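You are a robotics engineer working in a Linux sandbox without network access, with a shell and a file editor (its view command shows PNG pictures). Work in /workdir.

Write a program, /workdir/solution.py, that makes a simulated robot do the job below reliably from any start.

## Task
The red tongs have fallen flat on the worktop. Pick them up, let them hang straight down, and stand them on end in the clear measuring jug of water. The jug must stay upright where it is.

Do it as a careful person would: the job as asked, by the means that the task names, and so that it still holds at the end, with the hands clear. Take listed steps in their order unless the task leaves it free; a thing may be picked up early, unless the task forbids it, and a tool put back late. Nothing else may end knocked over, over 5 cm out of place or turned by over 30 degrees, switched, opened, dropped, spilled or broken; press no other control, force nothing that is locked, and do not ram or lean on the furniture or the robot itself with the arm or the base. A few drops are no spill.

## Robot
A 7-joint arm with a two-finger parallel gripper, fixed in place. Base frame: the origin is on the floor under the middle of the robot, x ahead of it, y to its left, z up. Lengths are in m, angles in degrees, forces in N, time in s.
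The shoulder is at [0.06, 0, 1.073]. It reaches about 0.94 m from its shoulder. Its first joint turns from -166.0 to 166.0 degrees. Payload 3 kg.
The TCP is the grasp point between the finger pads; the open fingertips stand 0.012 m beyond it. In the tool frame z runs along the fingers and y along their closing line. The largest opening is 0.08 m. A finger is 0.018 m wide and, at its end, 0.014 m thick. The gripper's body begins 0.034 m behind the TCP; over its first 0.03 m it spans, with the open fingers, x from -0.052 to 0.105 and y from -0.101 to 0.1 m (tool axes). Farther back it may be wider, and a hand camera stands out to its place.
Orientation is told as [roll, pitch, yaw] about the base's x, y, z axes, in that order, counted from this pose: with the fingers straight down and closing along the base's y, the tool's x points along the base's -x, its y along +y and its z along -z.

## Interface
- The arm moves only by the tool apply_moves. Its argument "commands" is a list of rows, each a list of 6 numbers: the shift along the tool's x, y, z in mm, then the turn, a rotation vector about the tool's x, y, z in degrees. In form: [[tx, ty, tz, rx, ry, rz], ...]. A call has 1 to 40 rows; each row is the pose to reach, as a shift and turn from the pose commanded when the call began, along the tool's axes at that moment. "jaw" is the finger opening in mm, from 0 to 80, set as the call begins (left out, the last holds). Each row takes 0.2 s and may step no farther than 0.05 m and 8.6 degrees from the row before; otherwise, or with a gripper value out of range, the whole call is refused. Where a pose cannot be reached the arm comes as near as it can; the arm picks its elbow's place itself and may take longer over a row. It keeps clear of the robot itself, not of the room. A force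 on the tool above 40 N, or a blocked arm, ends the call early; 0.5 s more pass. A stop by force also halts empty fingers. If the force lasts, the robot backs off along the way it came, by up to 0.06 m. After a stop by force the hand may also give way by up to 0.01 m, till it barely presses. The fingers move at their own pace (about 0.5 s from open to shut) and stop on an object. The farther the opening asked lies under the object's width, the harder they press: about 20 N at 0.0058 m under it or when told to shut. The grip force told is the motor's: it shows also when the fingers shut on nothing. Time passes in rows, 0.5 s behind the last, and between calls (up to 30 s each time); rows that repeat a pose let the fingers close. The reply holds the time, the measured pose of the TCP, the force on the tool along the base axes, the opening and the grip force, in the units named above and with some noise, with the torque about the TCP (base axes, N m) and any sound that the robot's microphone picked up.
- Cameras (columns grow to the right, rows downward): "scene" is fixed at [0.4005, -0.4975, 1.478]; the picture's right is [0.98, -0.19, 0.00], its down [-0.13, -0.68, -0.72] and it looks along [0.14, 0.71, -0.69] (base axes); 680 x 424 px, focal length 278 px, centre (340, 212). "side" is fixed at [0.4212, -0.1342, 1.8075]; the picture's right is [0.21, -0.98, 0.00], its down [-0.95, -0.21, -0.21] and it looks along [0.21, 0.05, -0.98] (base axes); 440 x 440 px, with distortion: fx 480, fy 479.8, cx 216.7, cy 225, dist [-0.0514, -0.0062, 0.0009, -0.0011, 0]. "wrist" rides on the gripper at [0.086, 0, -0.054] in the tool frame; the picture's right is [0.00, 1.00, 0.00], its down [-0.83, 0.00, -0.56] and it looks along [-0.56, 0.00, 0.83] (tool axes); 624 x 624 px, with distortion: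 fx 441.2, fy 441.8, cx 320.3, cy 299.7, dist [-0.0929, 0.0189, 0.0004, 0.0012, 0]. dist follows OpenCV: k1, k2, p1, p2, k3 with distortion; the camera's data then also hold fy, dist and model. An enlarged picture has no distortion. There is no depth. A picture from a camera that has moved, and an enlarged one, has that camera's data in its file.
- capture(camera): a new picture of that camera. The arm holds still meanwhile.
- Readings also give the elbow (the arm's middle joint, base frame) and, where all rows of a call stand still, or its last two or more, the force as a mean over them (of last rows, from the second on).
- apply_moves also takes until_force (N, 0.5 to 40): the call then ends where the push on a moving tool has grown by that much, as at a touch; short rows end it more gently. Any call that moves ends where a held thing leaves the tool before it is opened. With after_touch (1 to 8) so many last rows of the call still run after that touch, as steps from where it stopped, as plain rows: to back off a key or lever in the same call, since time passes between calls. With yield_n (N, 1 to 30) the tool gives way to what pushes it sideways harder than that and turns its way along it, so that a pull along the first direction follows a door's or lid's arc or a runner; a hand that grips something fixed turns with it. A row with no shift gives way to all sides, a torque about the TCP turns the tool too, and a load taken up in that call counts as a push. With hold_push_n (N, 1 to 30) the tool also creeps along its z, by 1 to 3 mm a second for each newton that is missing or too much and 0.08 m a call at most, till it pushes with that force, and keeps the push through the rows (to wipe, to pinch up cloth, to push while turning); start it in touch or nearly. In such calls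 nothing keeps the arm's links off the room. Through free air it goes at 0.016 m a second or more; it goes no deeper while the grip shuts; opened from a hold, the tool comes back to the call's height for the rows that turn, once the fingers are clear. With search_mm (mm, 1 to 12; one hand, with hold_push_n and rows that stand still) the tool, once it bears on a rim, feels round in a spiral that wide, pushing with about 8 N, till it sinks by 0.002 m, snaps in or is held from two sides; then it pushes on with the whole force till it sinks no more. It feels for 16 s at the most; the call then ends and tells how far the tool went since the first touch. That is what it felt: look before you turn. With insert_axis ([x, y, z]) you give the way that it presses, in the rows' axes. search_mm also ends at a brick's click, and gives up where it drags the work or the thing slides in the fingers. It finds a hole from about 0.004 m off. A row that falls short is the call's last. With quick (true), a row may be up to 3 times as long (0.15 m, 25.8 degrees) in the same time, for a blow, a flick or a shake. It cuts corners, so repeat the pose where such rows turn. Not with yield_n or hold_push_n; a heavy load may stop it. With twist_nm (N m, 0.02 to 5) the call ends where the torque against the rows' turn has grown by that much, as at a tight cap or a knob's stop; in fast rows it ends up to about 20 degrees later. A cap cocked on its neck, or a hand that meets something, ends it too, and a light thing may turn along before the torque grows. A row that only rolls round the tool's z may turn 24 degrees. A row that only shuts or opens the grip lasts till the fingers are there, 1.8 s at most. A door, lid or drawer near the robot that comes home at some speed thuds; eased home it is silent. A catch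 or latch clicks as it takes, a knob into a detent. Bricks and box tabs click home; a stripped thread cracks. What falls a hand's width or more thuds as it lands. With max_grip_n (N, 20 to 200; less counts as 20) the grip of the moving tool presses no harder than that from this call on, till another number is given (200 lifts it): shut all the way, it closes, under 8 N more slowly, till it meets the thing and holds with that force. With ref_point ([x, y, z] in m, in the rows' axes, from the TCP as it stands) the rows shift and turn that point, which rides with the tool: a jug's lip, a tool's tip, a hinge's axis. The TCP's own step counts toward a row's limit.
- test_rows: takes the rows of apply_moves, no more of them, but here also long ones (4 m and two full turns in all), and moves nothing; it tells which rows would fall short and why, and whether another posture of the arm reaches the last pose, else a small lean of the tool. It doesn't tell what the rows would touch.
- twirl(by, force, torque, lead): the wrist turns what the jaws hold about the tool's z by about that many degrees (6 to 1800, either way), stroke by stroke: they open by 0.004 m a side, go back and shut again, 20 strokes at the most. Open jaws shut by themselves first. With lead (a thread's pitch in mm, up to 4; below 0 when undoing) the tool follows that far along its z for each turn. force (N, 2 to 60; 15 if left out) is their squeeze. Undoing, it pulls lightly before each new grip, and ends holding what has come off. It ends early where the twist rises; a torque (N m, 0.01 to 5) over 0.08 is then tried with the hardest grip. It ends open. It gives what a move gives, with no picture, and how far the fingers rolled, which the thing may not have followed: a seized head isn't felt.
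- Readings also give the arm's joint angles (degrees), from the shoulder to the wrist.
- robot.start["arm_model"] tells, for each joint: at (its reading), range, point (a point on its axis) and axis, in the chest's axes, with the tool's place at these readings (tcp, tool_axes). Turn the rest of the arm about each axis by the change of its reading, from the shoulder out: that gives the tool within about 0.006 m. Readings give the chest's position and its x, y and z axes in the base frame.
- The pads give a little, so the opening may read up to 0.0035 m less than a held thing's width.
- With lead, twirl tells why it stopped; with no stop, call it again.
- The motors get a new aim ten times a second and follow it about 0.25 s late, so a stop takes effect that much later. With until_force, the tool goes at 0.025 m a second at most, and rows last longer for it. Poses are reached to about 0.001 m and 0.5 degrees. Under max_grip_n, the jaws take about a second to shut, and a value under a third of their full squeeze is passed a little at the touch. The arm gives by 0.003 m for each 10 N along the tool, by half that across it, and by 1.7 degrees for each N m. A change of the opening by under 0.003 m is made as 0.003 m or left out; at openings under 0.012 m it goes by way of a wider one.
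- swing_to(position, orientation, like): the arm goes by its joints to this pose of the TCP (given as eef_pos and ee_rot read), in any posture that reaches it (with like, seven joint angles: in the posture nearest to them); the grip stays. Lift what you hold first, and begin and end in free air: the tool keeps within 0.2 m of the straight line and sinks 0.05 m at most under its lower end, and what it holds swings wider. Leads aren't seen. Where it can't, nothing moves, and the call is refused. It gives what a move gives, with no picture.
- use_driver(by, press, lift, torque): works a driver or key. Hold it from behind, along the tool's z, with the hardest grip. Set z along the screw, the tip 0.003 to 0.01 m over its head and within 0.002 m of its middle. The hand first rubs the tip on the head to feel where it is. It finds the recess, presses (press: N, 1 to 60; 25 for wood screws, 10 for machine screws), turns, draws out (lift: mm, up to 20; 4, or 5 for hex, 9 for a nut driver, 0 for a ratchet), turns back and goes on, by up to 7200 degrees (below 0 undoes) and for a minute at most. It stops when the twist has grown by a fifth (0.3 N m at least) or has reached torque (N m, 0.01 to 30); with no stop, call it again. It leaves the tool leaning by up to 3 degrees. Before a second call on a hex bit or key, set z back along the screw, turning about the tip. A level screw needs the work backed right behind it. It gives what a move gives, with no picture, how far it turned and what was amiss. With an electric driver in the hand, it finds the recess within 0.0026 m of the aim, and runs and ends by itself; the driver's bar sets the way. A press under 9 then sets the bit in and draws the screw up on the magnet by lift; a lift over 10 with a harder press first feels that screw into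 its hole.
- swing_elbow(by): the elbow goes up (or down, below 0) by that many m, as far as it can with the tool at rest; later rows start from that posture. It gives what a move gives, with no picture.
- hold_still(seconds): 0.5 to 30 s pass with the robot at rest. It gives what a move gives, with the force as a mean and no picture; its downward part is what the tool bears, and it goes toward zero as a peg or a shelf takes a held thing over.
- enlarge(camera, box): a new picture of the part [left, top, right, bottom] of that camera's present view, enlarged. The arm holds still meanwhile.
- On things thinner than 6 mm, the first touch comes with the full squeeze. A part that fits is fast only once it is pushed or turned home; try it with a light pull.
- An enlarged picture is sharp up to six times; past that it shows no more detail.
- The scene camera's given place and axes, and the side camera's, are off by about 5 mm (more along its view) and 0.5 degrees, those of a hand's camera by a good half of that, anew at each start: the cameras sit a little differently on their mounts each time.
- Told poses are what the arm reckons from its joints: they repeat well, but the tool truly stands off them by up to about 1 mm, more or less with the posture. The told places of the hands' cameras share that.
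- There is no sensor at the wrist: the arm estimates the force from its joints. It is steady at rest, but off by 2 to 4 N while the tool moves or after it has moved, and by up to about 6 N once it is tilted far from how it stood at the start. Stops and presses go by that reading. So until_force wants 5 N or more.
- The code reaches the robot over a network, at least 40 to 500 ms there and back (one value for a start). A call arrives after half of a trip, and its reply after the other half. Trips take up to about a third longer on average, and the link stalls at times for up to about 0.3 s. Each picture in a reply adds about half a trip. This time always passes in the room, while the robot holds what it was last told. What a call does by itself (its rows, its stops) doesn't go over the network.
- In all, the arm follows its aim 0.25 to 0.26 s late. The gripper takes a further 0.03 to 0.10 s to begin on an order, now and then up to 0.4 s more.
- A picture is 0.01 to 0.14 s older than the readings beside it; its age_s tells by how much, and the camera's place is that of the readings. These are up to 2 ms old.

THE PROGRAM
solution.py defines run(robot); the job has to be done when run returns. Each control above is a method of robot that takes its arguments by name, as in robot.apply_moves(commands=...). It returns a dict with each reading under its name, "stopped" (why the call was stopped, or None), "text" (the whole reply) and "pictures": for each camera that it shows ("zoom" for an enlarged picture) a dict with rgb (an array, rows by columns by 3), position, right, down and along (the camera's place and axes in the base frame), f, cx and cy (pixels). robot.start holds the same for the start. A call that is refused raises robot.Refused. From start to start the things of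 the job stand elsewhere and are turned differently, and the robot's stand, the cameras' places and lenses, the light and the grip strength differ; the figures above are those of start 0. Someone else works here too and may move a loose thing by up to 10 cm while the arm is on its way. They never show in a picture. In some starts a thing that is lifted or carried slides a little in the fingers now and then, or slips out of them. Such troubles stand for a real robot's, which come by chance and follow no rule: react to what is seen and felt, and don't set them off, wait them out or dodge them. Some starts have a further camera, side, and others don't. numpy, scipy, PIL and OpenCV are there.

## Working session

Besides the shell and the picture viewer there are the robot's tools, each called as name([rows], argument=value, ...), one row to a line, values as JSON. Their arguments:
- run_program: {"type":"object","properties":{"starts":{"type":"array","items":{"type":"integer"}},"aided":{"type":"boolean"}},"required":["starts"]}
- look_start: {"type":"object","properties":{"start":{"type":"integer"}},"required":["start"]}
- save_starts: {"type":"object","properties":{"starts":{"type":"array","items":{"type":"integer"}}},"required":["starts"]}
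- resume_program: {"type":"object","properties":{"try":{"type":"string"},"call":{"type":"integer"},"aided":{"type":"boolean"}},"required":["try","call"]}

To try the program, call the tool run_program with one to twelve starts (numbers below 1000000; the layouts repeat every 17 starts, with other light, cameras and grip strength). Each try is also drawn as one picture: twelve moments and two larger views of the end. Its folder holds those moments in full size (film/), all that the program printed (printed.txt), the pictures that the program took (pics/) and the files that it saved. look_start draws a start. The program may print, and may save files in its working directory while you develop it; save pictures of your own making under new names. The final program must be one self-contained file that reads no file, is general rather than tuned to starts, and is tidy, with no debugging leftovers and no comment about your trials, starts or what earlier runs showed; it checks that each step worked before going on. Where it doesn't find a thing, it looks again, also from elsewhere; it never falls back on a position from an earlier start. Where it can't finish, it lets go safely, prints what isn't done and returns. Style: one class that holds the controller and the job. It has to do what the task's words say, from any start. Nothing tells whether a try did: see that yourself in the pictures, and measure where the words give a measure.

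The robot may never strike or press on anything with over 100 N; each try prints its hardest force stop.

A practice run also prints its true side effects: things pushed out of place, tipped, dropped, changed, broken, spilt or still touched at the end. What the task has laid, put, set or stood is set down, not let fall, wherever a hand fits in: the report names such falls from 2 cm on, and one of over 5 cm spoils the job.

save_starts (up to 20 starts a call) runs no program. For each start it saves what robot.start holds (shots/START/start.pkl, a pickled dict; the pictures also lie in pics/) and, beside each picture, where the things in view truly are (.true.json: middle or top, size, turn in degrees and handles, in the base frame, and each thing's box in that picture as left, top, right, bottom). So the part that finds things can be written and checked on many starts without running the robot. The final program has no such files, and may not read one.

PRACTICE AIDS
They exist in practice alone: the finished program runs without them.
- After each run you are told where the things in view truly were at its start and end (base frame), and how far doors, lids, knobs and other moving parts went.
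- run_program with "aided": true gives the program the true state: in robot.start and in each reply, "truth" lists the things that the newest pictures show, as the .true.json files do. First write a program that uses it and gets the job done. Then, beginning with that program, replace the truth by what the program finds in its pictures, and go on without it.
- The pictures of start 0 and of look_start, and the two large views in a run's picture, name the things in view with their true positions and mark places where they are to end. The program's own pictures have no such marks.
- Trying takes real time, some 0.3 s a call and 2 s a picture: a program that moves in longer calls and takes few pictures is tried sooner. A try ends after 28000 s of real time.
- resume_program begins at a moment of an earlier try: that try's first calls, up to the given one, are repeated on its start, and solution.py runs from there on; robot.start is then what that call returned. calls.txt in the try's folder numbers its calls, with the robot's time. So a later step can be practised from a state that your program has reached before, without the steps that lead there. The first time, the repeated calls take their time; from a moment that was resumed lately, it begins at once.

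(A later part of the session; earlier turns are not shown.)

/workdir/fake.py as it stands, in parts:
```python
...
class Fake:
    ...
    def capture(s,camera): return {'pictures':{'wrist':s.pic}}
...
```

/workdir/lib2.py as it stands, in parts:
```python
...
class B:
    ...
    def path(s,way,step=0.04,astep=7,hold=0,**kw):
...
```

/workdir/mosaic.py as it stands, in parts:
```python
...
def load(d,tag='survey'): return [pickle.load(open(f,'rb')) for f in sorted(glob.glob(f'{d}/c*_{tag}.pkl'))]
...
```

run_program(starts=[102007,102008,102009,102010,102011,102012,102013,102014,102015,102016,102017,102018])

```text
start 102007: the program ran to its end; ended at 194 s after 108 calls; force stops 0; side effects: none; picture: runs/075_start102007/film.png
truly, at the start (base frame, m): tongs middle [0.725, 0.27, 0.915], turned -89.0 degrees
truly, at the end (base frame, m): tongs middle [0.752, -0.287, 1.039], turned -111.0 degrees; measuring jug middle [0.747, -0.288, 0.972], turned -124.0 degrees
truly, parts that move: kitchen scale tare button slides from 0 (shut) to 2 (open) mm: -0 at the start, -0 to -0 on the way, -0 at the end
Done: the tongs stand in the jug.

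start 102008: the program ran to its end; ended at 177 s after 107 calls; force stops 0; side effects: none; picture: runs/075_start102008/film.png
truly, at the start (base frame, m): tongs middle [0.717, 0.23, 0.915], turned -177.0 degrees; measuring jug top [0.889, -0.268, 0.904], turned 83.0 degrees
truly, at the end (base frame, m): tongs middle [0.871, -0.276, 1.039], turned -96.0 degrees; measuring jug middle [0.891, -0.253, 0.972], turned 83.0 degrees; kitchen scale middle [0.84, -0.52, 0.909], turned -86.0 degrees; lid middle [1.14, -0.46, 1.167], turned -70.0 degrees; kitchen scale tare button middle [0.758, -0.581, 0.919], slid to -0.0 (shut 0.0, open 0.002)
truly, parts that move: kitchen scale tare button slides from 0 (shut) to 2 (open) mm: -0 at the start, -0 to -0 on the way, -0 at the end
Done: the tongs stand in the jug.

start 102009: the program ran to its end; ended at 167 s after 107 calls; force stops 0; side effects: none; picture: runs/075_start102009/film.png
truly, at the start (base frame, m): tongs middle [0.796, 0.291, 0.915], turned -75.0 degrees
truly, at the end (base frame, m): tongs middle [0.773, -0.135, 1.039], turned -114.0 degrees; measuring jug middle [0.776, -0.133, 0.972], turned -79.0 degrees
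truly, parts that move: kitchen scale tare button slides from 0 (shut) to 2 (open) mm: -0 at the start, -0 to -0 on the way, -0 at the end
Done: the tongs stand in the jug.

start 102010: the program ran to its end; ended at 176 s after 107 calls; force stops 0; side effects: none; picture: runs/075_start102010/film.png
truly, at the start (base frame, m): tongs middle [0.269, 0.476, 0.915], turned -80.0 degrees; measuring jug middle [0.593, 0.45, 0.972], turned -127.0 degrees; kitchen scale middle [0.679, 0.156, 0.909], turned -41.0 degrees; kitchen scale tare button middle [0.664, 0.055, 0.919], slid to -0.0 (shut 0.0, open 0.002); pepper bowl middle [0.385, 0.657, 0.937], turned -45.0 degrees
truly, at the end (base frame, m): tongs middle [0.609, 0.446, 1.039], turned -28.0 degrees; lid middle [0.849, 0.41, 1.167], turned -25.0 degrees; measuring jug middle [0.593, 0.45, 0.972], turned -127.0 degrees; sunflower oil bottle middle [0.849, 0.41, 1.036], turned -25.0 degrees; kitchen scale middle [0.679, 0.156, 0.909], turned -41.0 degrees
truly, parts that move: kitchen scale tare button slides from 0 (shut) to 2 (open) mm: -0 at the start, -0 to -0 on the way, -0 at the end; dial turns from 0 (shut) to 355 (open) degrees: 0 at the start, 0 to 0 on the way, 0 at the end
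Done: the tongs stand in the jug.

start 102011: the program ran to its end; ended at 232 s after 127 calls; force stops 0; side effects: none; picture: runs/075_start102011/film.png
truly, at the start (base frame, m): tongs middle [0.665, 0.122, 0.915], turned 135.0 degrees; measuring jug middle [0.62, -0.183, 0.972], turned 42.0 degrees
truly, at the end (base frame, m): tongs middle [0.604, -0.206, 1.039], turned -111.0 degrees; measuring jug middle [0.62, -0.183, 0.972], turned 42.0 degrees
truly, parts that move: kitchen scale tare button slides from 0 (shut) to 2 (open) mm: -0 at the start, -0 to -0 on the way, -0 at the end; right middle cupboard door turns from 0 (shut) to 108 (open) degrees: 0 at the start, 0 to 0 on the way, 0 at the end
Done: the tongs stand in the jug.

start 102012: the program ran to its end; ended at 178 s after 110 calls; force stops 0; side effects: none; picture: runs/075_start102012/film.png
truly, at the start (base frame, m): tongs middle [0.663, 0.109, 0.915], turned 117.0 degrees
truly, at the end (base frame, m): tongs middle [0.804, -0.215, 1.039], turned -89.0 degrees; measuring jug middle [0.802, -0.212, 0.972], turned -141.0 degrees; kitchen scale tare button middle [0.758, -0.481, 0.919], slid to -0.0 (shut 0.0, open 0.002); kitchen scale middle [0.84, -0.42, 0.909], turned -86.0 degrees
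truly, parts that move: kitchen scale tare button slides from 0 (shut) to 2 (open) mm: -0 at the start, -0 to -0 on the way, -0 at the end; right middle cupboard door turns from 0 (shut) to 108 (open) degrees: 0 at the start, 0 to 0 on the way, 0 at the end; top pan unit pan drawer slides from 0 (shut) to 475 (open) mm: 0 at the start, 0 to 0 on the way, 0 at the end
Done: the tongs stand in the jug.

start 102013: the program ran to its end; ended at 294 s after 152 calls; force stops 0; side effects: none; picture: runs/075_start102013/film.png
truly, at the start (base frame, m): tongs middle [0.635, 0.29, 0.913], turned -46.0 degrees; measuring jug middle [0.652, -0.216, 0.972], turned 103.0 degrees; kitchen scale tare button middle [0.708, -0.481, 0.919], slid to -0.0 (shut 0.0, open 0.002)
truly, at the end (base frame, m): tongs middle [0.65, -0.24, 1.039], turned -102.0 degrees; measuring jug middle [0.651, -0.216, 0.972], turned 104.0 degrees
truly, parts that move: kitchen scale tare button slides from 0 (shut) to 2 (open) mm: -0 at the start, -0 to -0 on the way, -0 at the end; right middle cupboard door turns from 0 (shut) to 108 (open) degrees: 0 at the start, 0 to 0 on the way, 0 at the end
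Done: the tongs stand in the jug.

start 102014: the program ran to its end; ended at 304 s after 197 calls; force stops 0; side effects: none; picture: runs/075_start102014/film.png
truly, at the start (base frame, m): tongs middle [0.789, 0.249, 0.915], turned -62.0 degrees; measuring jug top [0.9, -0.147, 0.904], turned 16.0 degrees
truly, at the end (base frame, m): tongs middle [0.886, -0.159, 1.039], turned -95.0 degrees; measuring jug middle [0.914, -0.143, 0.972], turned 16.0 degrees; kitchen scale middle [0.84, -0.47, 0.909], turned -86.0 degrees
The tongs slipped out of the fingers; I look for them again.
The tongs slipped out of the fingers; I look for them again.
The tongs slipped out of the fingers; I look for them again.
Done: the tongs stand in the jug.

start 102015: the program ran to its end; ended at 310 s after 164 calls; force stops 0; side effects: none; picture: runs/075_start102015/film.png
truly, at the start (base frame, m): tongs middle [0.704, 0.28, 0.915], turned -86.0 degrees
truly, at the end (base frame, m): tongs middle [0.63, -0.278, 1.039], turned -120.0 degrees; measuring jug middle [0.654, -0.274, 0.972], turned -15.0 degrees
truly, parts that move: kitchen scale tare button slides from 0 (shut) to 2 (open) mm: -0 at the start, -0 to -0 on the way, -0 at the end
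The tongs slipped out of the fingers; I look for them again.
Done: the tongs stand in the jug.

start 102016: the program ran to its end; ended at 255 s after 156 calls; force stops 0; side effects: none; picture: runs/075_start102016/film.png
truly, at the start (base frame, m): tongs middle [0.621, 0.422, 0.915], turned -87.0 degrees
truly, at the end (base frame, m): tongs middle [0.676, 0.119, 1.039], turned -75.0 degrees; measuring jug middle [0.686, 0.149, 0.972], turned 75.0 degrees
truly, parts that move: kitchen scale tare button slides from 0 (shut) to 2 (open) mm: -0 at the start, -0 to -0 on the way, -0 at the end
Done: the tongs stand in the jug.

start 102017: the program ran to its end; ended at 275 s after 183 calls; force stops 0; side effects: something was spilt; picture: runs/075_start102017/film.png
truly, at the start (base frame, m): tongs middle [0.751, 0.059, 0.915], turned 71.0 degrees
truly, at the end (base frame, m): tongs middle [0.613, -0.302, 1.039], turned -126.0 degrees; measuring jug middle [0.631, -0.287, 0.972], turned 5.0 degrees
truly, parts that move: kitchen scale tare button slides from 0 (shut) to 2 (open) mm: -0 at the start, -0 to -0 on the way, -0 at the end
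The tongs slipped out of the fingers; I look for them again.
Done: the tongs stand in the jug.

start 102018: the program ran to its end; ended at 216 s after 126 calls; force stops 0; side effects: none; picture: runs/075_start102018/film.png
truly, at the start (base frame, m): tongs middle [0.158, 0.72, 0.915], turned -45.0 degrees; pepper bowl middle [0.385, 0.727, 0.937], turned -45.0 degrees; stock cube middle [0.335, 0.767, 0.923], turned -45.0 degrees; measuring jug middle [0.624, 0.483, 0.972], turned 26.0 degrees; oil bowl middle [0.467, 0.758, 0.937], turned -45.0 degrees; paprika bowl middle [0.381, 0.815, 0.937], turned -45.0 degrees; red pepper half middle [0.305, 0.821, 0.934], turned -42.0 degrees; chopping board middle [0.352, 0.848, 0.909], turned -33.0 degrees; salt bowl middle [0.46, 0.852, 0.937], turned -45.0 degrees
truly, at the end (base frame, m): tongs middle [0.616, 0.464, 1.039], turned -48.0 degrees; lid middle [0.849, 0.481, 1.167], turned -25.0 degrees; measuring jug middle [0.624, 0.483, 0.972], turned 26.0 degrees; sunflower oil bottle middle [0.849, 0.481, 1.036], turned -25.0 degrees; kitchen scale middle [0.679, 0.226, 0.909], turned -41.0 degrees; air fryer temperature dial middle [0.985, 0.313, 1.13], turned to 0.0 degrees (shut 0.0, open 270.0); kitchen scale tare button middle [0.664, 0.125, 0.919], slid to -0.0 (shut 0.0, open 0.002)
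truly, parts that move: kitchen scale tare button slides from 0 (shut) to 2 (open) mm: -0 at the start, -0 to -0 on the way, -0 at the end; air fryer temperature dial turns from 0 (shut) to 270 (open) degrees: 0 at the start, 0 to 0 on the way, 0 at the end; air fryer timer dial turns from 0 (shut) to 270 (open) degrees: 0 at the start, 0 to 0 on the way, 0 at the end; dial turns from 0 (shut) to 355 (open) degrees: 0 at the start, 0 to 0 on the way, 0 at the end
Done: the tongs stand in the jug.
```

View /workdir/runs/075_start102017/film.png

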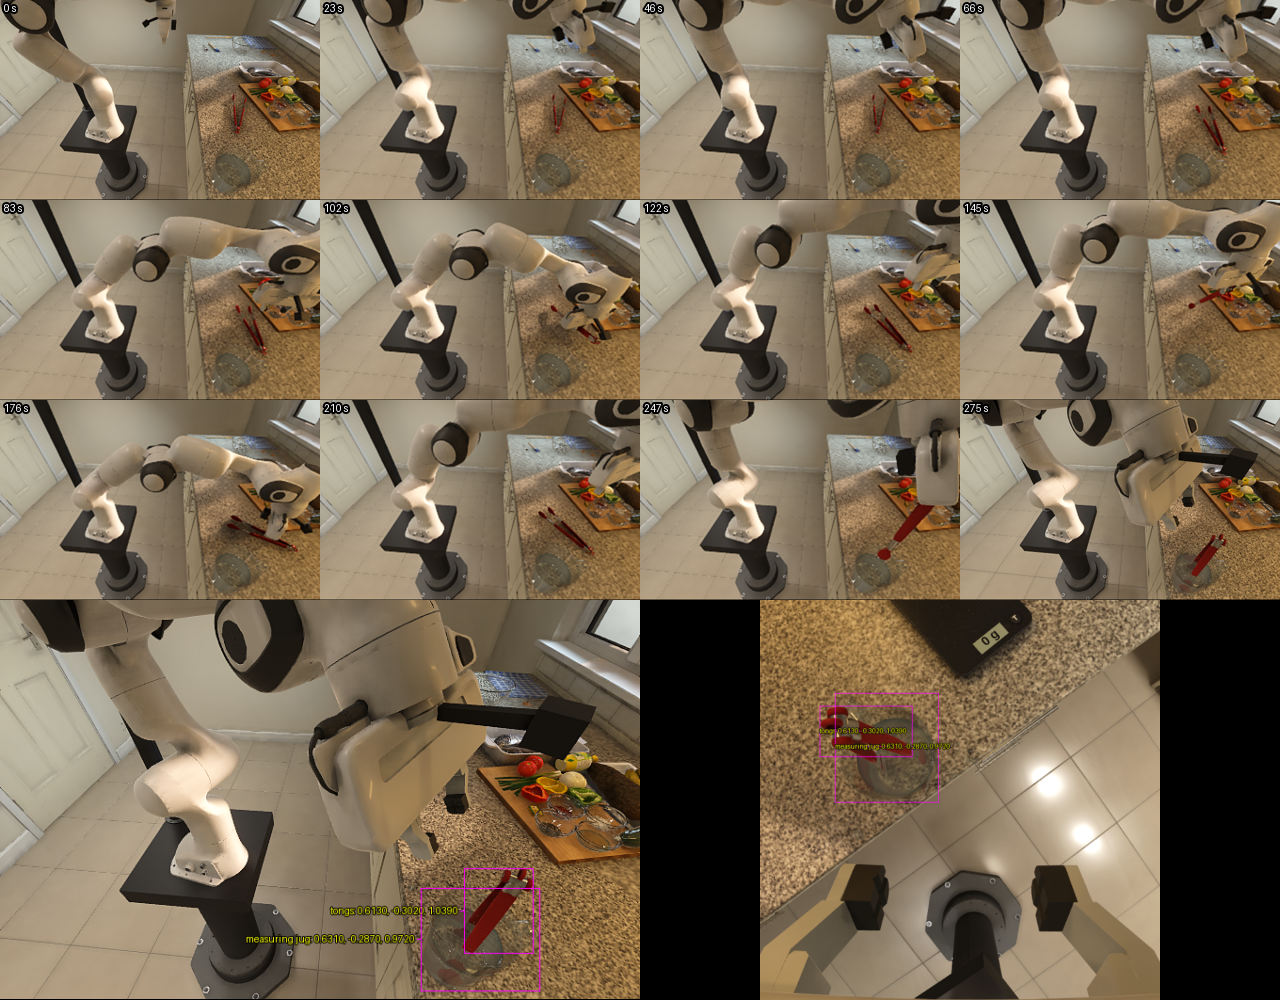

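```bash
cd /workdir && python - <<'E'
import json,glob,os
d='runs/075_start102017'
out=[]
for f in sorted(glob.glob(d+'/pics/*_wrist.json')):
    j=json.load(open(f)); n=int(os.path.basename(f)[:3])
    p=j['position']
    out.append(f"{n}: [{p[0]:.2f} {p[1]:.2f} {p[2]:.2f}]")
print(' | '.join(out))
print(' | '.join(l.strip().replace(' s apply_moves','') for l in open(d+'/calls.txt')))
E
ls runs/075_start102017/film; grep -l spil runs/*/printed.txt 2>/dev/null | head
```

```text
0: [0.27 0.25 1.27] | 7: [0.67 0.25 1.38] | 10: [0.72 -0.00 1.38] | 15: [0.67 -0.25 1.38] | 18: [0.53 -0.46 1.38] | 26: [0.54 0.46 1.38] | 31: [0.71 0.15 1.38] | 34: [0.72 -0.06 1.38] | 42: [0.73 -0.07 1.13] | 46: [0.73 -0.07 1.02] | 53: [0.72 -0.06 1.38] | 58: [0.71 0.15 1.38] | 66: [0.80 -0.17 1.13] | 70: [0.80 -0.17 1.02] | 73: [0.80 -0.17 0.97] | 89: [0.73 -0.14 1.38] | 92: [0.74 0.07 1.38] | 99: [0.84 -0.21 1.14] | 103: [0.85 -0.21 1.03] | 106: [0.85 -0.21 0.98] | 116: [0.81 -0.10 1.18] | 125: [0.68 -0.14 1.38] | 128: [0.69 0.06 1.38] | 135: [0.89 -0.12 1.13] | 139: [0.90 -0.13 1.02] | 142: [0.91 -0.13 0.97] | 156: [0.71 -0.16 1.38] | 159: [0.72 0.05 1.38] | 166: [0.85 -0.22 1.14] | 169: [0.86 -0.22 1.03] | 173: [0.86 -0.22 0.98] | 182: [0.80 -0.12 1.18] | 186: [0.85 -0.08 1.20] | 189: [0.82 -0.06 1.26] | 193: [0.66 -0.32 1.41] | 196: [0.67 -0.31 1.35] | 199: [0.65 -0.30 1.26] | 211: [0.61 -0.18 1.38] | 215: [0.52 -0.34 1.38]
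1 1.4 | 2 2.5 | 3 8.3 s swing_to | 4 9.1 | 5 9.8 | 6 9.9 s capture | 7 11.7 | 8 12.5 | 9 12.5 s capture | 10 14.4 s swing_to | 11 15.2 | 12 15.9 | 13 16.0 s capture | 14 17.8 | 15 18.5 | 16 18.6 s capture | 17 22.6 | 18 26.4 | 19 28.3 s swing_to | 20 29.1 | 21 29.8 | 22 29.8 s capture | 23 36.4 s swing_to | 24 37.1 | 25 37.9 | 26 37.9 s capture | 27 39.5 | 28 40.3 | 29 40.4 s capture | 30 46.4 | 31 49.6 s swing_to | 32 50.4 | 33 52.1 | 34 52.9 | 35 52.9 s capture | 36 58.1 | 37 58.8 | 38 58.9 s capture | 39 60.4 | 40 62.8 | 41 66.0 s swing_to | 42 66.8 | 43 67.5 | 44 67.6 s capture | 45 69.6 s swing_to | 46 71.1 | 47 71.9 | 48 71.9 s capture | 49 77.5 | 50 80.2 s swing_to | 51 81.0 | 52 82.7 | 53 83.5 | 54 83.5 s capture | 55 88.7 | 56 89.4 | 57 89.4 s capture | 58 92.6 | 59 93.4 | 60 93.4 s capture | 61 94.4 | 62 96.3 | 63 97.3 | 64 101.6 | 65 104.0 | 66 106.5 | 67 107.8 | 68 110.5 | 69 112.8 s swing_to | 70 113.5 | 71 114.3 | 72 114.3 s capture | 73 116.4 | 74 117.1 | 75 117.2 s capture | 76 119.4 | 77 121.6 s swing_to | 78 122.4 | 79 124.1 | 80 124.8 | 81 124.9 s capture | 82 130.1 | 83 130.8 | 84 130.8 s capture | 85 134.0 | 86 134.7 | 87 134.8 s capture | 88 135.7 | 89 137.2 | 90 138.9 | 91 142.6 | 92 144.2 | 93 145.2 | 94 145.9 | 95 145.9 s capture | 96 147.3 | 97 150.8 | 98 152.1 | 99 153.7 | 100 154.8 | 101 156.5 | 102 157.3 | 103 157.3 s capture | 104 159.0 | 105 159.8 | 106 159.8 s capture | 107 165.3 | 108 167.8 s swing_to | 109 168.5 | 110 170.4 | 111 171.2 | 112 171.2 s capture | 113 176.5 | 114 177.2 | 115 177.3 s capture | 116 180.4 | 117 181.2 | 118 181.2 s capture | 119 182.2 | 120 184.3 | 121 185.3 | 122 188.9 | 123 191.2 | 124 193.0 | 125 194.3 | 126 196.9 | 127 199.2 s swing_to | 128 200.0 | 129 200.7 | 130 200.8 s capture | 131 203.2 | 132 204.7 | 133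 204.7 s capture | 134 206.7 | 135 209.0 s swing_to | 136 209.8 | 137 211.4 | 138 212.2 | 139 212.2 s capture | 140 217.4 | 141 218.2 | 142 218.2 s capture | 143 221.3 | 144 222.1 | 145 222.1 s capture | 146 223.0 | 147 224.6 | 148 226.1 | 149 229.9 | 150 231.4 | 151 232.4 | 152 233.1 | 153 233.2 s capture | 154 234.5 | 155 238.4 | 156 239.1 | 157 239.2 s capture | 158 241.0 | 159 241.8 | 160 241.8 s capture | 161 246.7 | 162 247.4 | 163 247.4 s capture | 164 250.6 | 165 251.4 | 166 251.4 s capture | 167 256.3 | 168 257.0 | 169 257.1 s capture | 170 260.5 | 171 262.6 | 172 263.9 | 173 265.2 | 174 266.6 | 175 268.2 | 176 269.5 | 177 270.7 | 178 271.8 | 179 272.6 | 180 272.6 s capture | 181 274.2 | 182 275.0 | 183 275.0 s capture
00_0s.png
01_23s.png
02_46s.png
03_66s.png
04_83s.png
05_102s.png
06_122s.png
07_145s.png
08_176s.png
09_210s.png
10_247s.png
11_275s.png
```

```bash
cd /workdir && cat > solution.py <<'E'
def run(robot):
    r=robot.capture(camera='scene')
    print(r['eef_pos'], r['ee_rot'], r['opening'])
    for t in r.get('truth',[]):
        if t['name'] in ('tongs','measuring jug') or 'bowl' in t['name']: print({k:t[k] for k in t if k in('name','centre','yaw','tilt')})
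E
```

```text
(no output)
```

resume_program(try="075_start102017", call=100, aided=true)

```text
start 102017: the program crashed; ended at 155 s after 1 calls; force stops 0; side effects: none; picture: runs/076_start102017/film.png
truly, at the start (base frame, m): tongs middle [0.751, 0.059, 0.915], turned 71.0 degrees
truly, at the end (base frame, m): tongs middle [0.807, -0.09, 0.915], turned 150.0 degrees; measuring jug middle [0.632, -0.286, 0.972], turned 5.0 degrees; pepper bowl middle [0.937, 0.042, 0.937], turned -90.0 degrees
truly, parts that move: top pan unit pan drawer slides from 0 (shut) to 475 (open) mm: 0 at the start, 0 to 0 on the way, 0 at the end
Traceback (most recent call last):
  File "solution.py", line 3, in run
    print(r['eef_pos'], r['ee_rot'], r['opening'])
          ~^^^^^^^^^^^
KeyError: 'eef_pos'
```

```bash
cd /workdir && cat > solution.py <<'E'
def run(robot):
    print(robot.start.get('eef_pos'), robot.start.get('ee_rot'), robot.start.get('opening'))
    r=robot.capture(camera='scene')
    for t in r.get('truth',[]):
        if t['name'] in ('tongs','measuring jug') or 'bowl' in t['name']: print({k:t[k] for k in t if k in('name','centre','yaw','tilt')})
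E
```

```text
(no output)
```

resume_program(try="075_start102017", call=161, aided=true)

```text
start 102017: the program ran to its end; ended at 246 s after 1 calls; force stops 0; side effects: none; picture: runs/077_start102017/film.png
truly, at the start (base frame, m): tongs middle [0.751, 0.059, 0.915], turned 71.0 degrees
truly, at the end (base frame, m): tongs middle [0.748, -0.068, 0.915], turned 122.0 degrees; measuring jug middle [0.632, -0.286, 0.972], turned 5.0 degrees; kitchen scale middle [0.79, -0.52, 0.909], turned -86.0 degrees; kitchen scale tare button middle [0.708, -0.581, 0.919], slid to -0.0 (shut 0.0, open 0.002)
truly, parts that move: kitchen scale tare button slides from 0 (shut) to 2 (open) mm: -0 at the start, -0 to -0 on the way, -0 at the end
[0.6504, -0.3421, 1.2707] [0.9, 28.3, 148.7] 0.0
{'name': 'tongs', 'centre': [0.748, -0.068, 0.915], 'yaw': 122.0, 'tilt': 0}
{'name': 'measuring jug', 'centre': [0.632, -0.286, 0.972], 'yaw': 5.0, 'tilt': 0}
```

resume_program(try="075_start102017", call=126, aided=true)

```text
start 102017: the program ran to its end; ended at 197 s after 1 calls; force stops 0; side effects: none; picture: runs/078_start102017/film.png
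truly, at the start (base frame, m): tongs middle [0.751, 0.059, 0.915], turned 71.0 degrees
truly, at the end (base frame, m): tongs middle [0.744, -0.061, 0.915], turned 122.0 degrees; measuring jug middle [0.632, -0.286, 0.972], turned 5.0 degrees; pepper bowl middle [0.937, 0.042, 0.937], turned -90.0 degrees
[0.7084, -0.0625, 1.2876] [0.2, 0.1, 119.8] 0.0684
{'name': 'tongs', 'centre': [0.744, -0.061, 0.915], 'yaw': 122.0, 'tilt': 0}
{'name': 'measuring jug', 'centre': [0.632, -0.286, 0.972], 'yaw': 5.0, 'tilt': 0}
{'name': 'pepper bowl', 'centre': [0.937, 0.042, 0.937], 'yaw': -90.0, 'tilt': 0}
```

```bash
cd /workdir && cp core_v7.py solution.py && python - <<'E'
import cv2,numpy as np
d='runs/075_start102017/pics/'
ims=[]
for n in (10,92,116,128,159,182,186,193,199):
    im=cv2.imread(d+f'{n:03d}_wrist.png'); im=cv2.resize(im,(520,520),interpolation=cv2.INTER_AREA)
    cv2.putText(im,str(n),(5,25),0,0.9,(0,255,255),2); ims.append(im)
cv2.imwrite('v/spill.png',np.vstack([np.hstack(ims[i:i+3]) for i in (0,3,6)]))
print(cv2.imread('runs/075_start102017/film/11_275s.png').shape)
E
```

```text
(400, 640, 3)
```

View /workdir/v/spill.png

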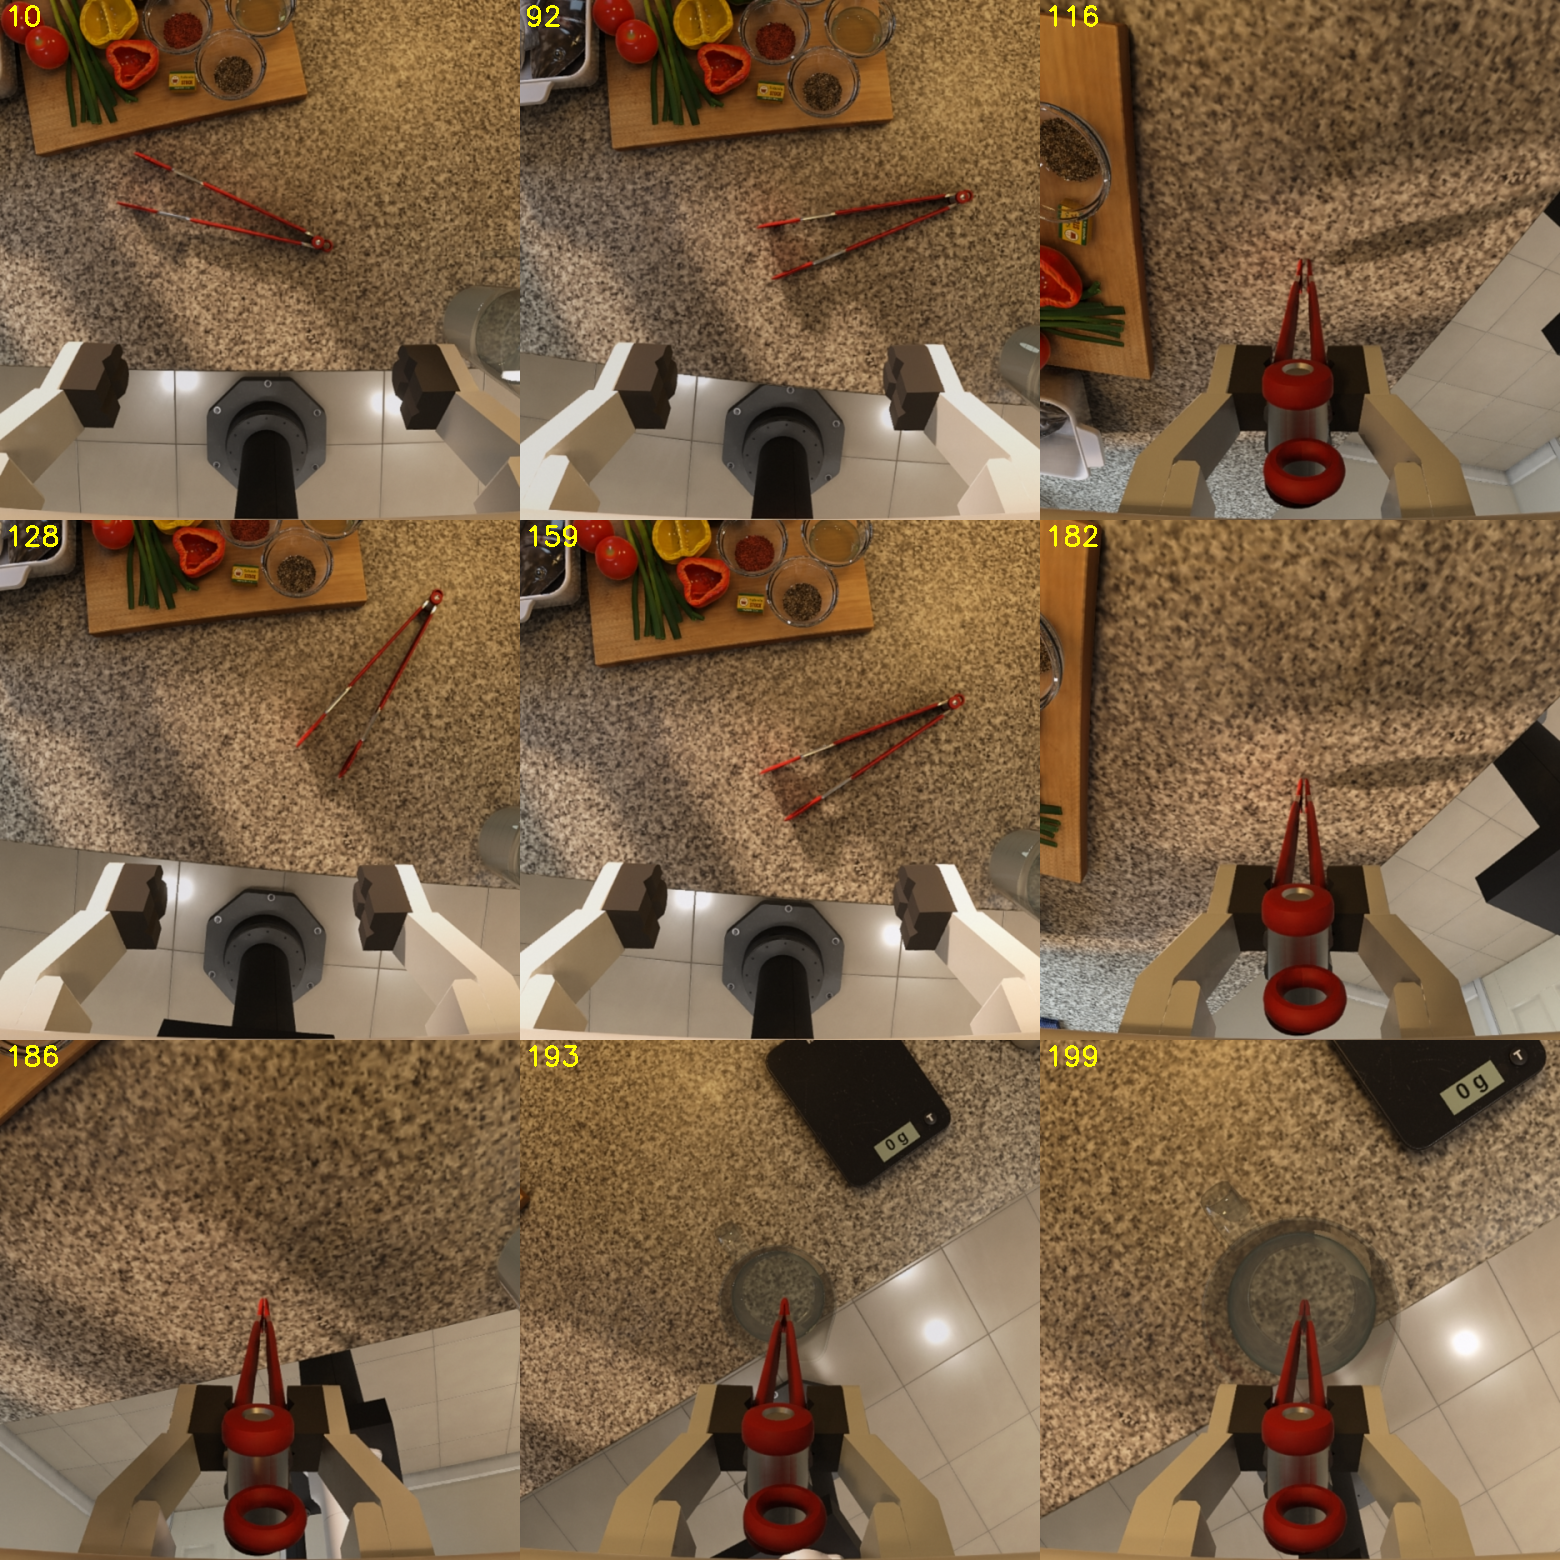

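```bash
cd /workdir && python - <<'E'
import cv2,numpy as np,json
d='runs/075_start102017/pics/'
def top(n,c,z,half=0.16,px=520):
    j=json.load(open(d+f'{n:03d}_wrist.json')); im=cv2.imread(d+f'{n:03d}_wrist.png')
    K=np.array([[j['f'],0,j['cx']],[0,j.get('fy',j['f']),j['cy']],[0,0,1]]); im=cv2.undistort(im,K,np.array(j['dist']))
    R=np.array([j['right'],j['down'],j['along']]); s=2*half/px
    H=K@R@np.c_[[0,-s,0],[-s,0,0],np.array([c[0]+half,c[1]+half,z])-j['position']]
    o=cv2.warpPerspective(im,H,(px,px),flags=cv2.INTER_CUBIC|cv2.WARP_INVERSE_MAP)
    o=cv2.convertScaleAbs(o,alpha=1.5)
    cv2.putText(o,str(n),(5,25),0,0.9,(0,255,255),2); return o
a=[top(n,(0.63,-0.28),0.9) for n in (15,211,215)]
b=[top(n,(0.93,0.03),0.92) for n in (10,128,159)]
cv2.imwrite('v/spill2.png',np.vstack([np.hstack(a),np.hstack(b)]))
E
```

```text
(no output)
```

View /workdir/v/spill2.png

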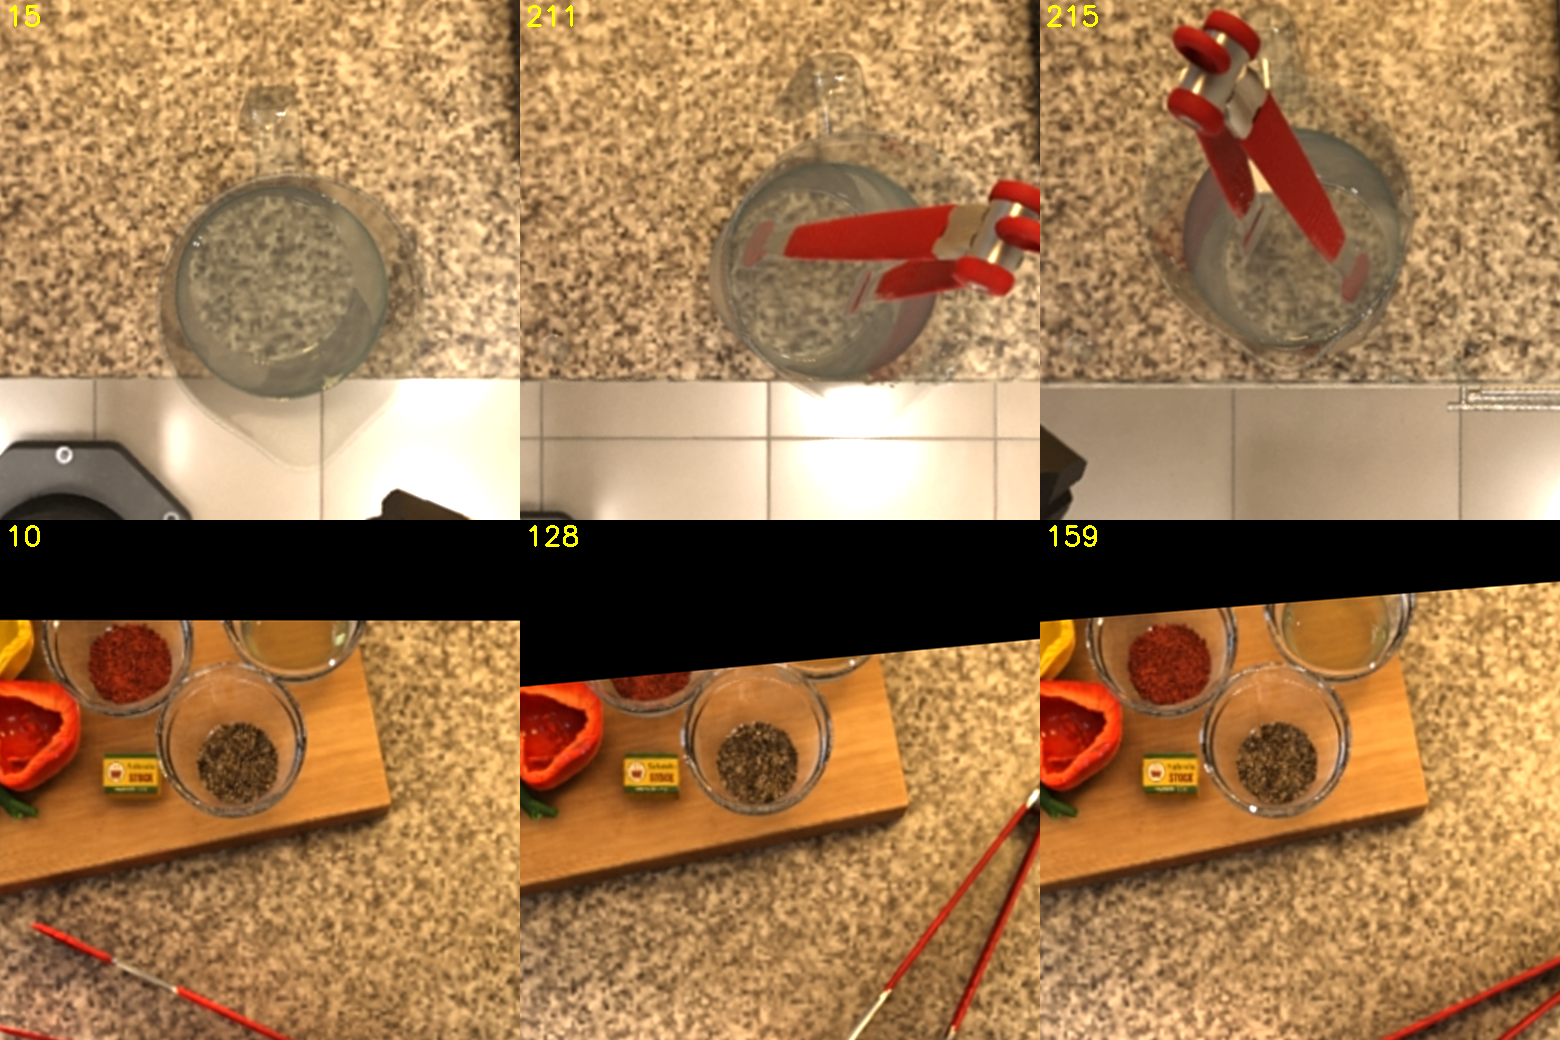

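```bash
cd /workdir && python - <<'E'
import cv2,numpy as np,json
d='runs/075_start102017/pics/'
def top(n,c,z,half=0.22,px=440):
    j=json.load(open(d+f'{n:03d}_wrist.json')); im=cv2.imread(d+f'{n:03d}_wrist.png')
    K=np.array([[j['f'],0,j['cx']],[0,j.get('fy',j['f']),j['cy']],[0,0,1]]); im=cv2.undistort(im,K,np.array(j['dist']))
    R=np.array([j['right'],j['down'],j['along']]); s=2*half/px
    H=K@R@np.c_[[0,-s,0],[-s,0,0],np.array([c[0]+half,c[1]+half,z])-j['position']]
    o=cv2.warpPerspective(im,H,(px,px),flags=cv2.INTER_CUBIC|cv2.WARP_INVERSE_MAP)
    l=np.log(cv2.GaussianBlur(np.float32(o),(0,0),4)+10); t=l[...,0]-l[...,2]
    t=np.uint8(np.clip((t-np.median(t[50:200]))*600+128,0,255)); t=cv2.cvtColor(t,cv2.COLOR_GRAY2BGR)
    o=cv2.convertScaleAbs(o,alpha=1.5)
    cv2.putText(o,str(n),(5,25),0,0.9,(0,255,255),2); return np.vstack([o,t])
cv2.imwrite('v/spill2.png',np.hstack([top(n,(0.68,-0.3),0.9) for n in (15,193,211,215)]))
E
```

```text
(no output)
```

View /workdir/v/spill2.png

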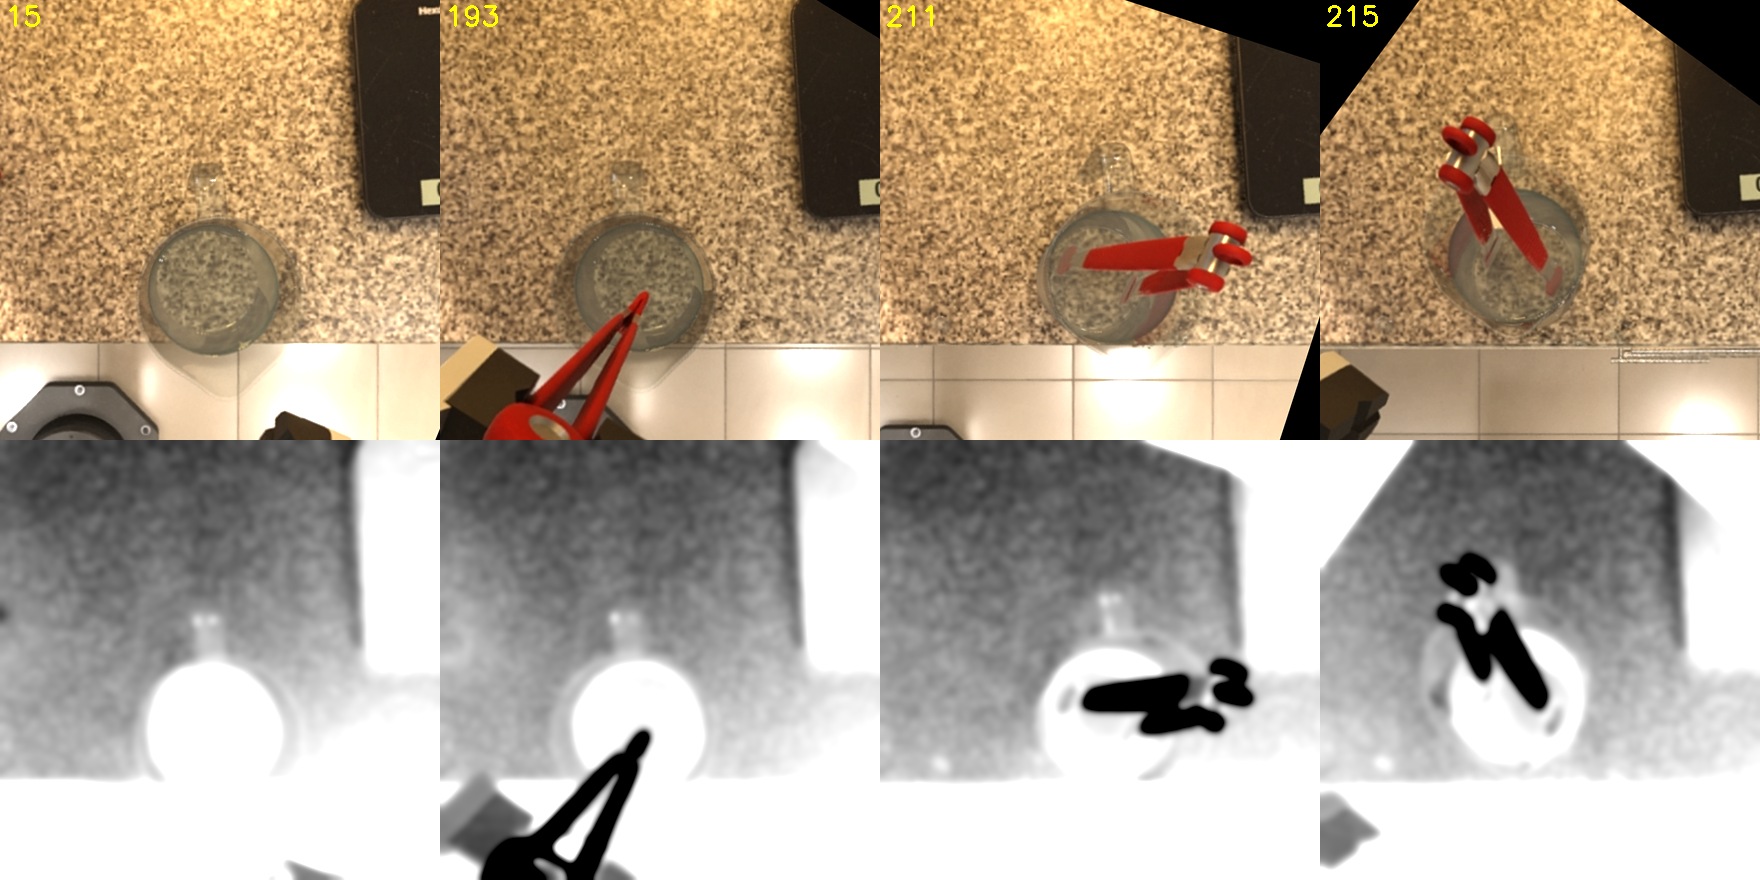

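```bash
cd /workdir && python - <<'E'
import cv2,numpy as np,json
d='runs/075_start102017/pics/'
def top(n,c,z,half=0.05,px=200):
    j=json.load(open(d+f'{n:03d}_wrist.json')); im=cv2.imread(d+f'{n:03d}_wrist.png')
    K=np.array([[j['f'],0,j['cx']],[0,j.get('fy',j['f']),j['cy']],[0,0,1]]); im=cv2.undistort(im,K,np.array(j['dist']))
    R=np.array([j['right'],j['down'],j['along']]); s=2*half/px
    H=K@R@np.c_[[0,-s,0],[-s,0,0],np.array([c[0]+half,c[1]+half,z])-j['position']]
    o=cv2.warpPerspective(im,H,(px,px),flags=cv2.INTER_CUBIC|cv2.WARP_INVERSE_MAP)
    l=np.log(cv2.GaussianBlur(np.float32(o),(0,0),5)+10); t=l[...,0]-l[...,2]
    t=np.uint8(np.clip((t-np.median(t[20:120]))*900+128,0,255)); t=cv2.cvtColor(t,cv2.COLOR_GRAY2BGR)
    o=cv2.convertScaleAbs(o,alpha=1.5)
    cv2.putText(o,str(n),(5,25),0,0.9,(0,255,255),2); return np.vstack([o,t])
ns=(10,15,34,53,58,89,92,116,125,128,156,159,182,186,189,193,196,199,211,215,)
ims=[top(n,(0.575,-0.142),0.9) for n in ns]
cv2.imwrite('v/spill2.png',np.vstack([np.hstack(ims[i:i+7]+[0*ims[0]]*(7-len(ims[i:i+7]))) for i in (0,7,14)]))
E
```

```text
(no output)
```

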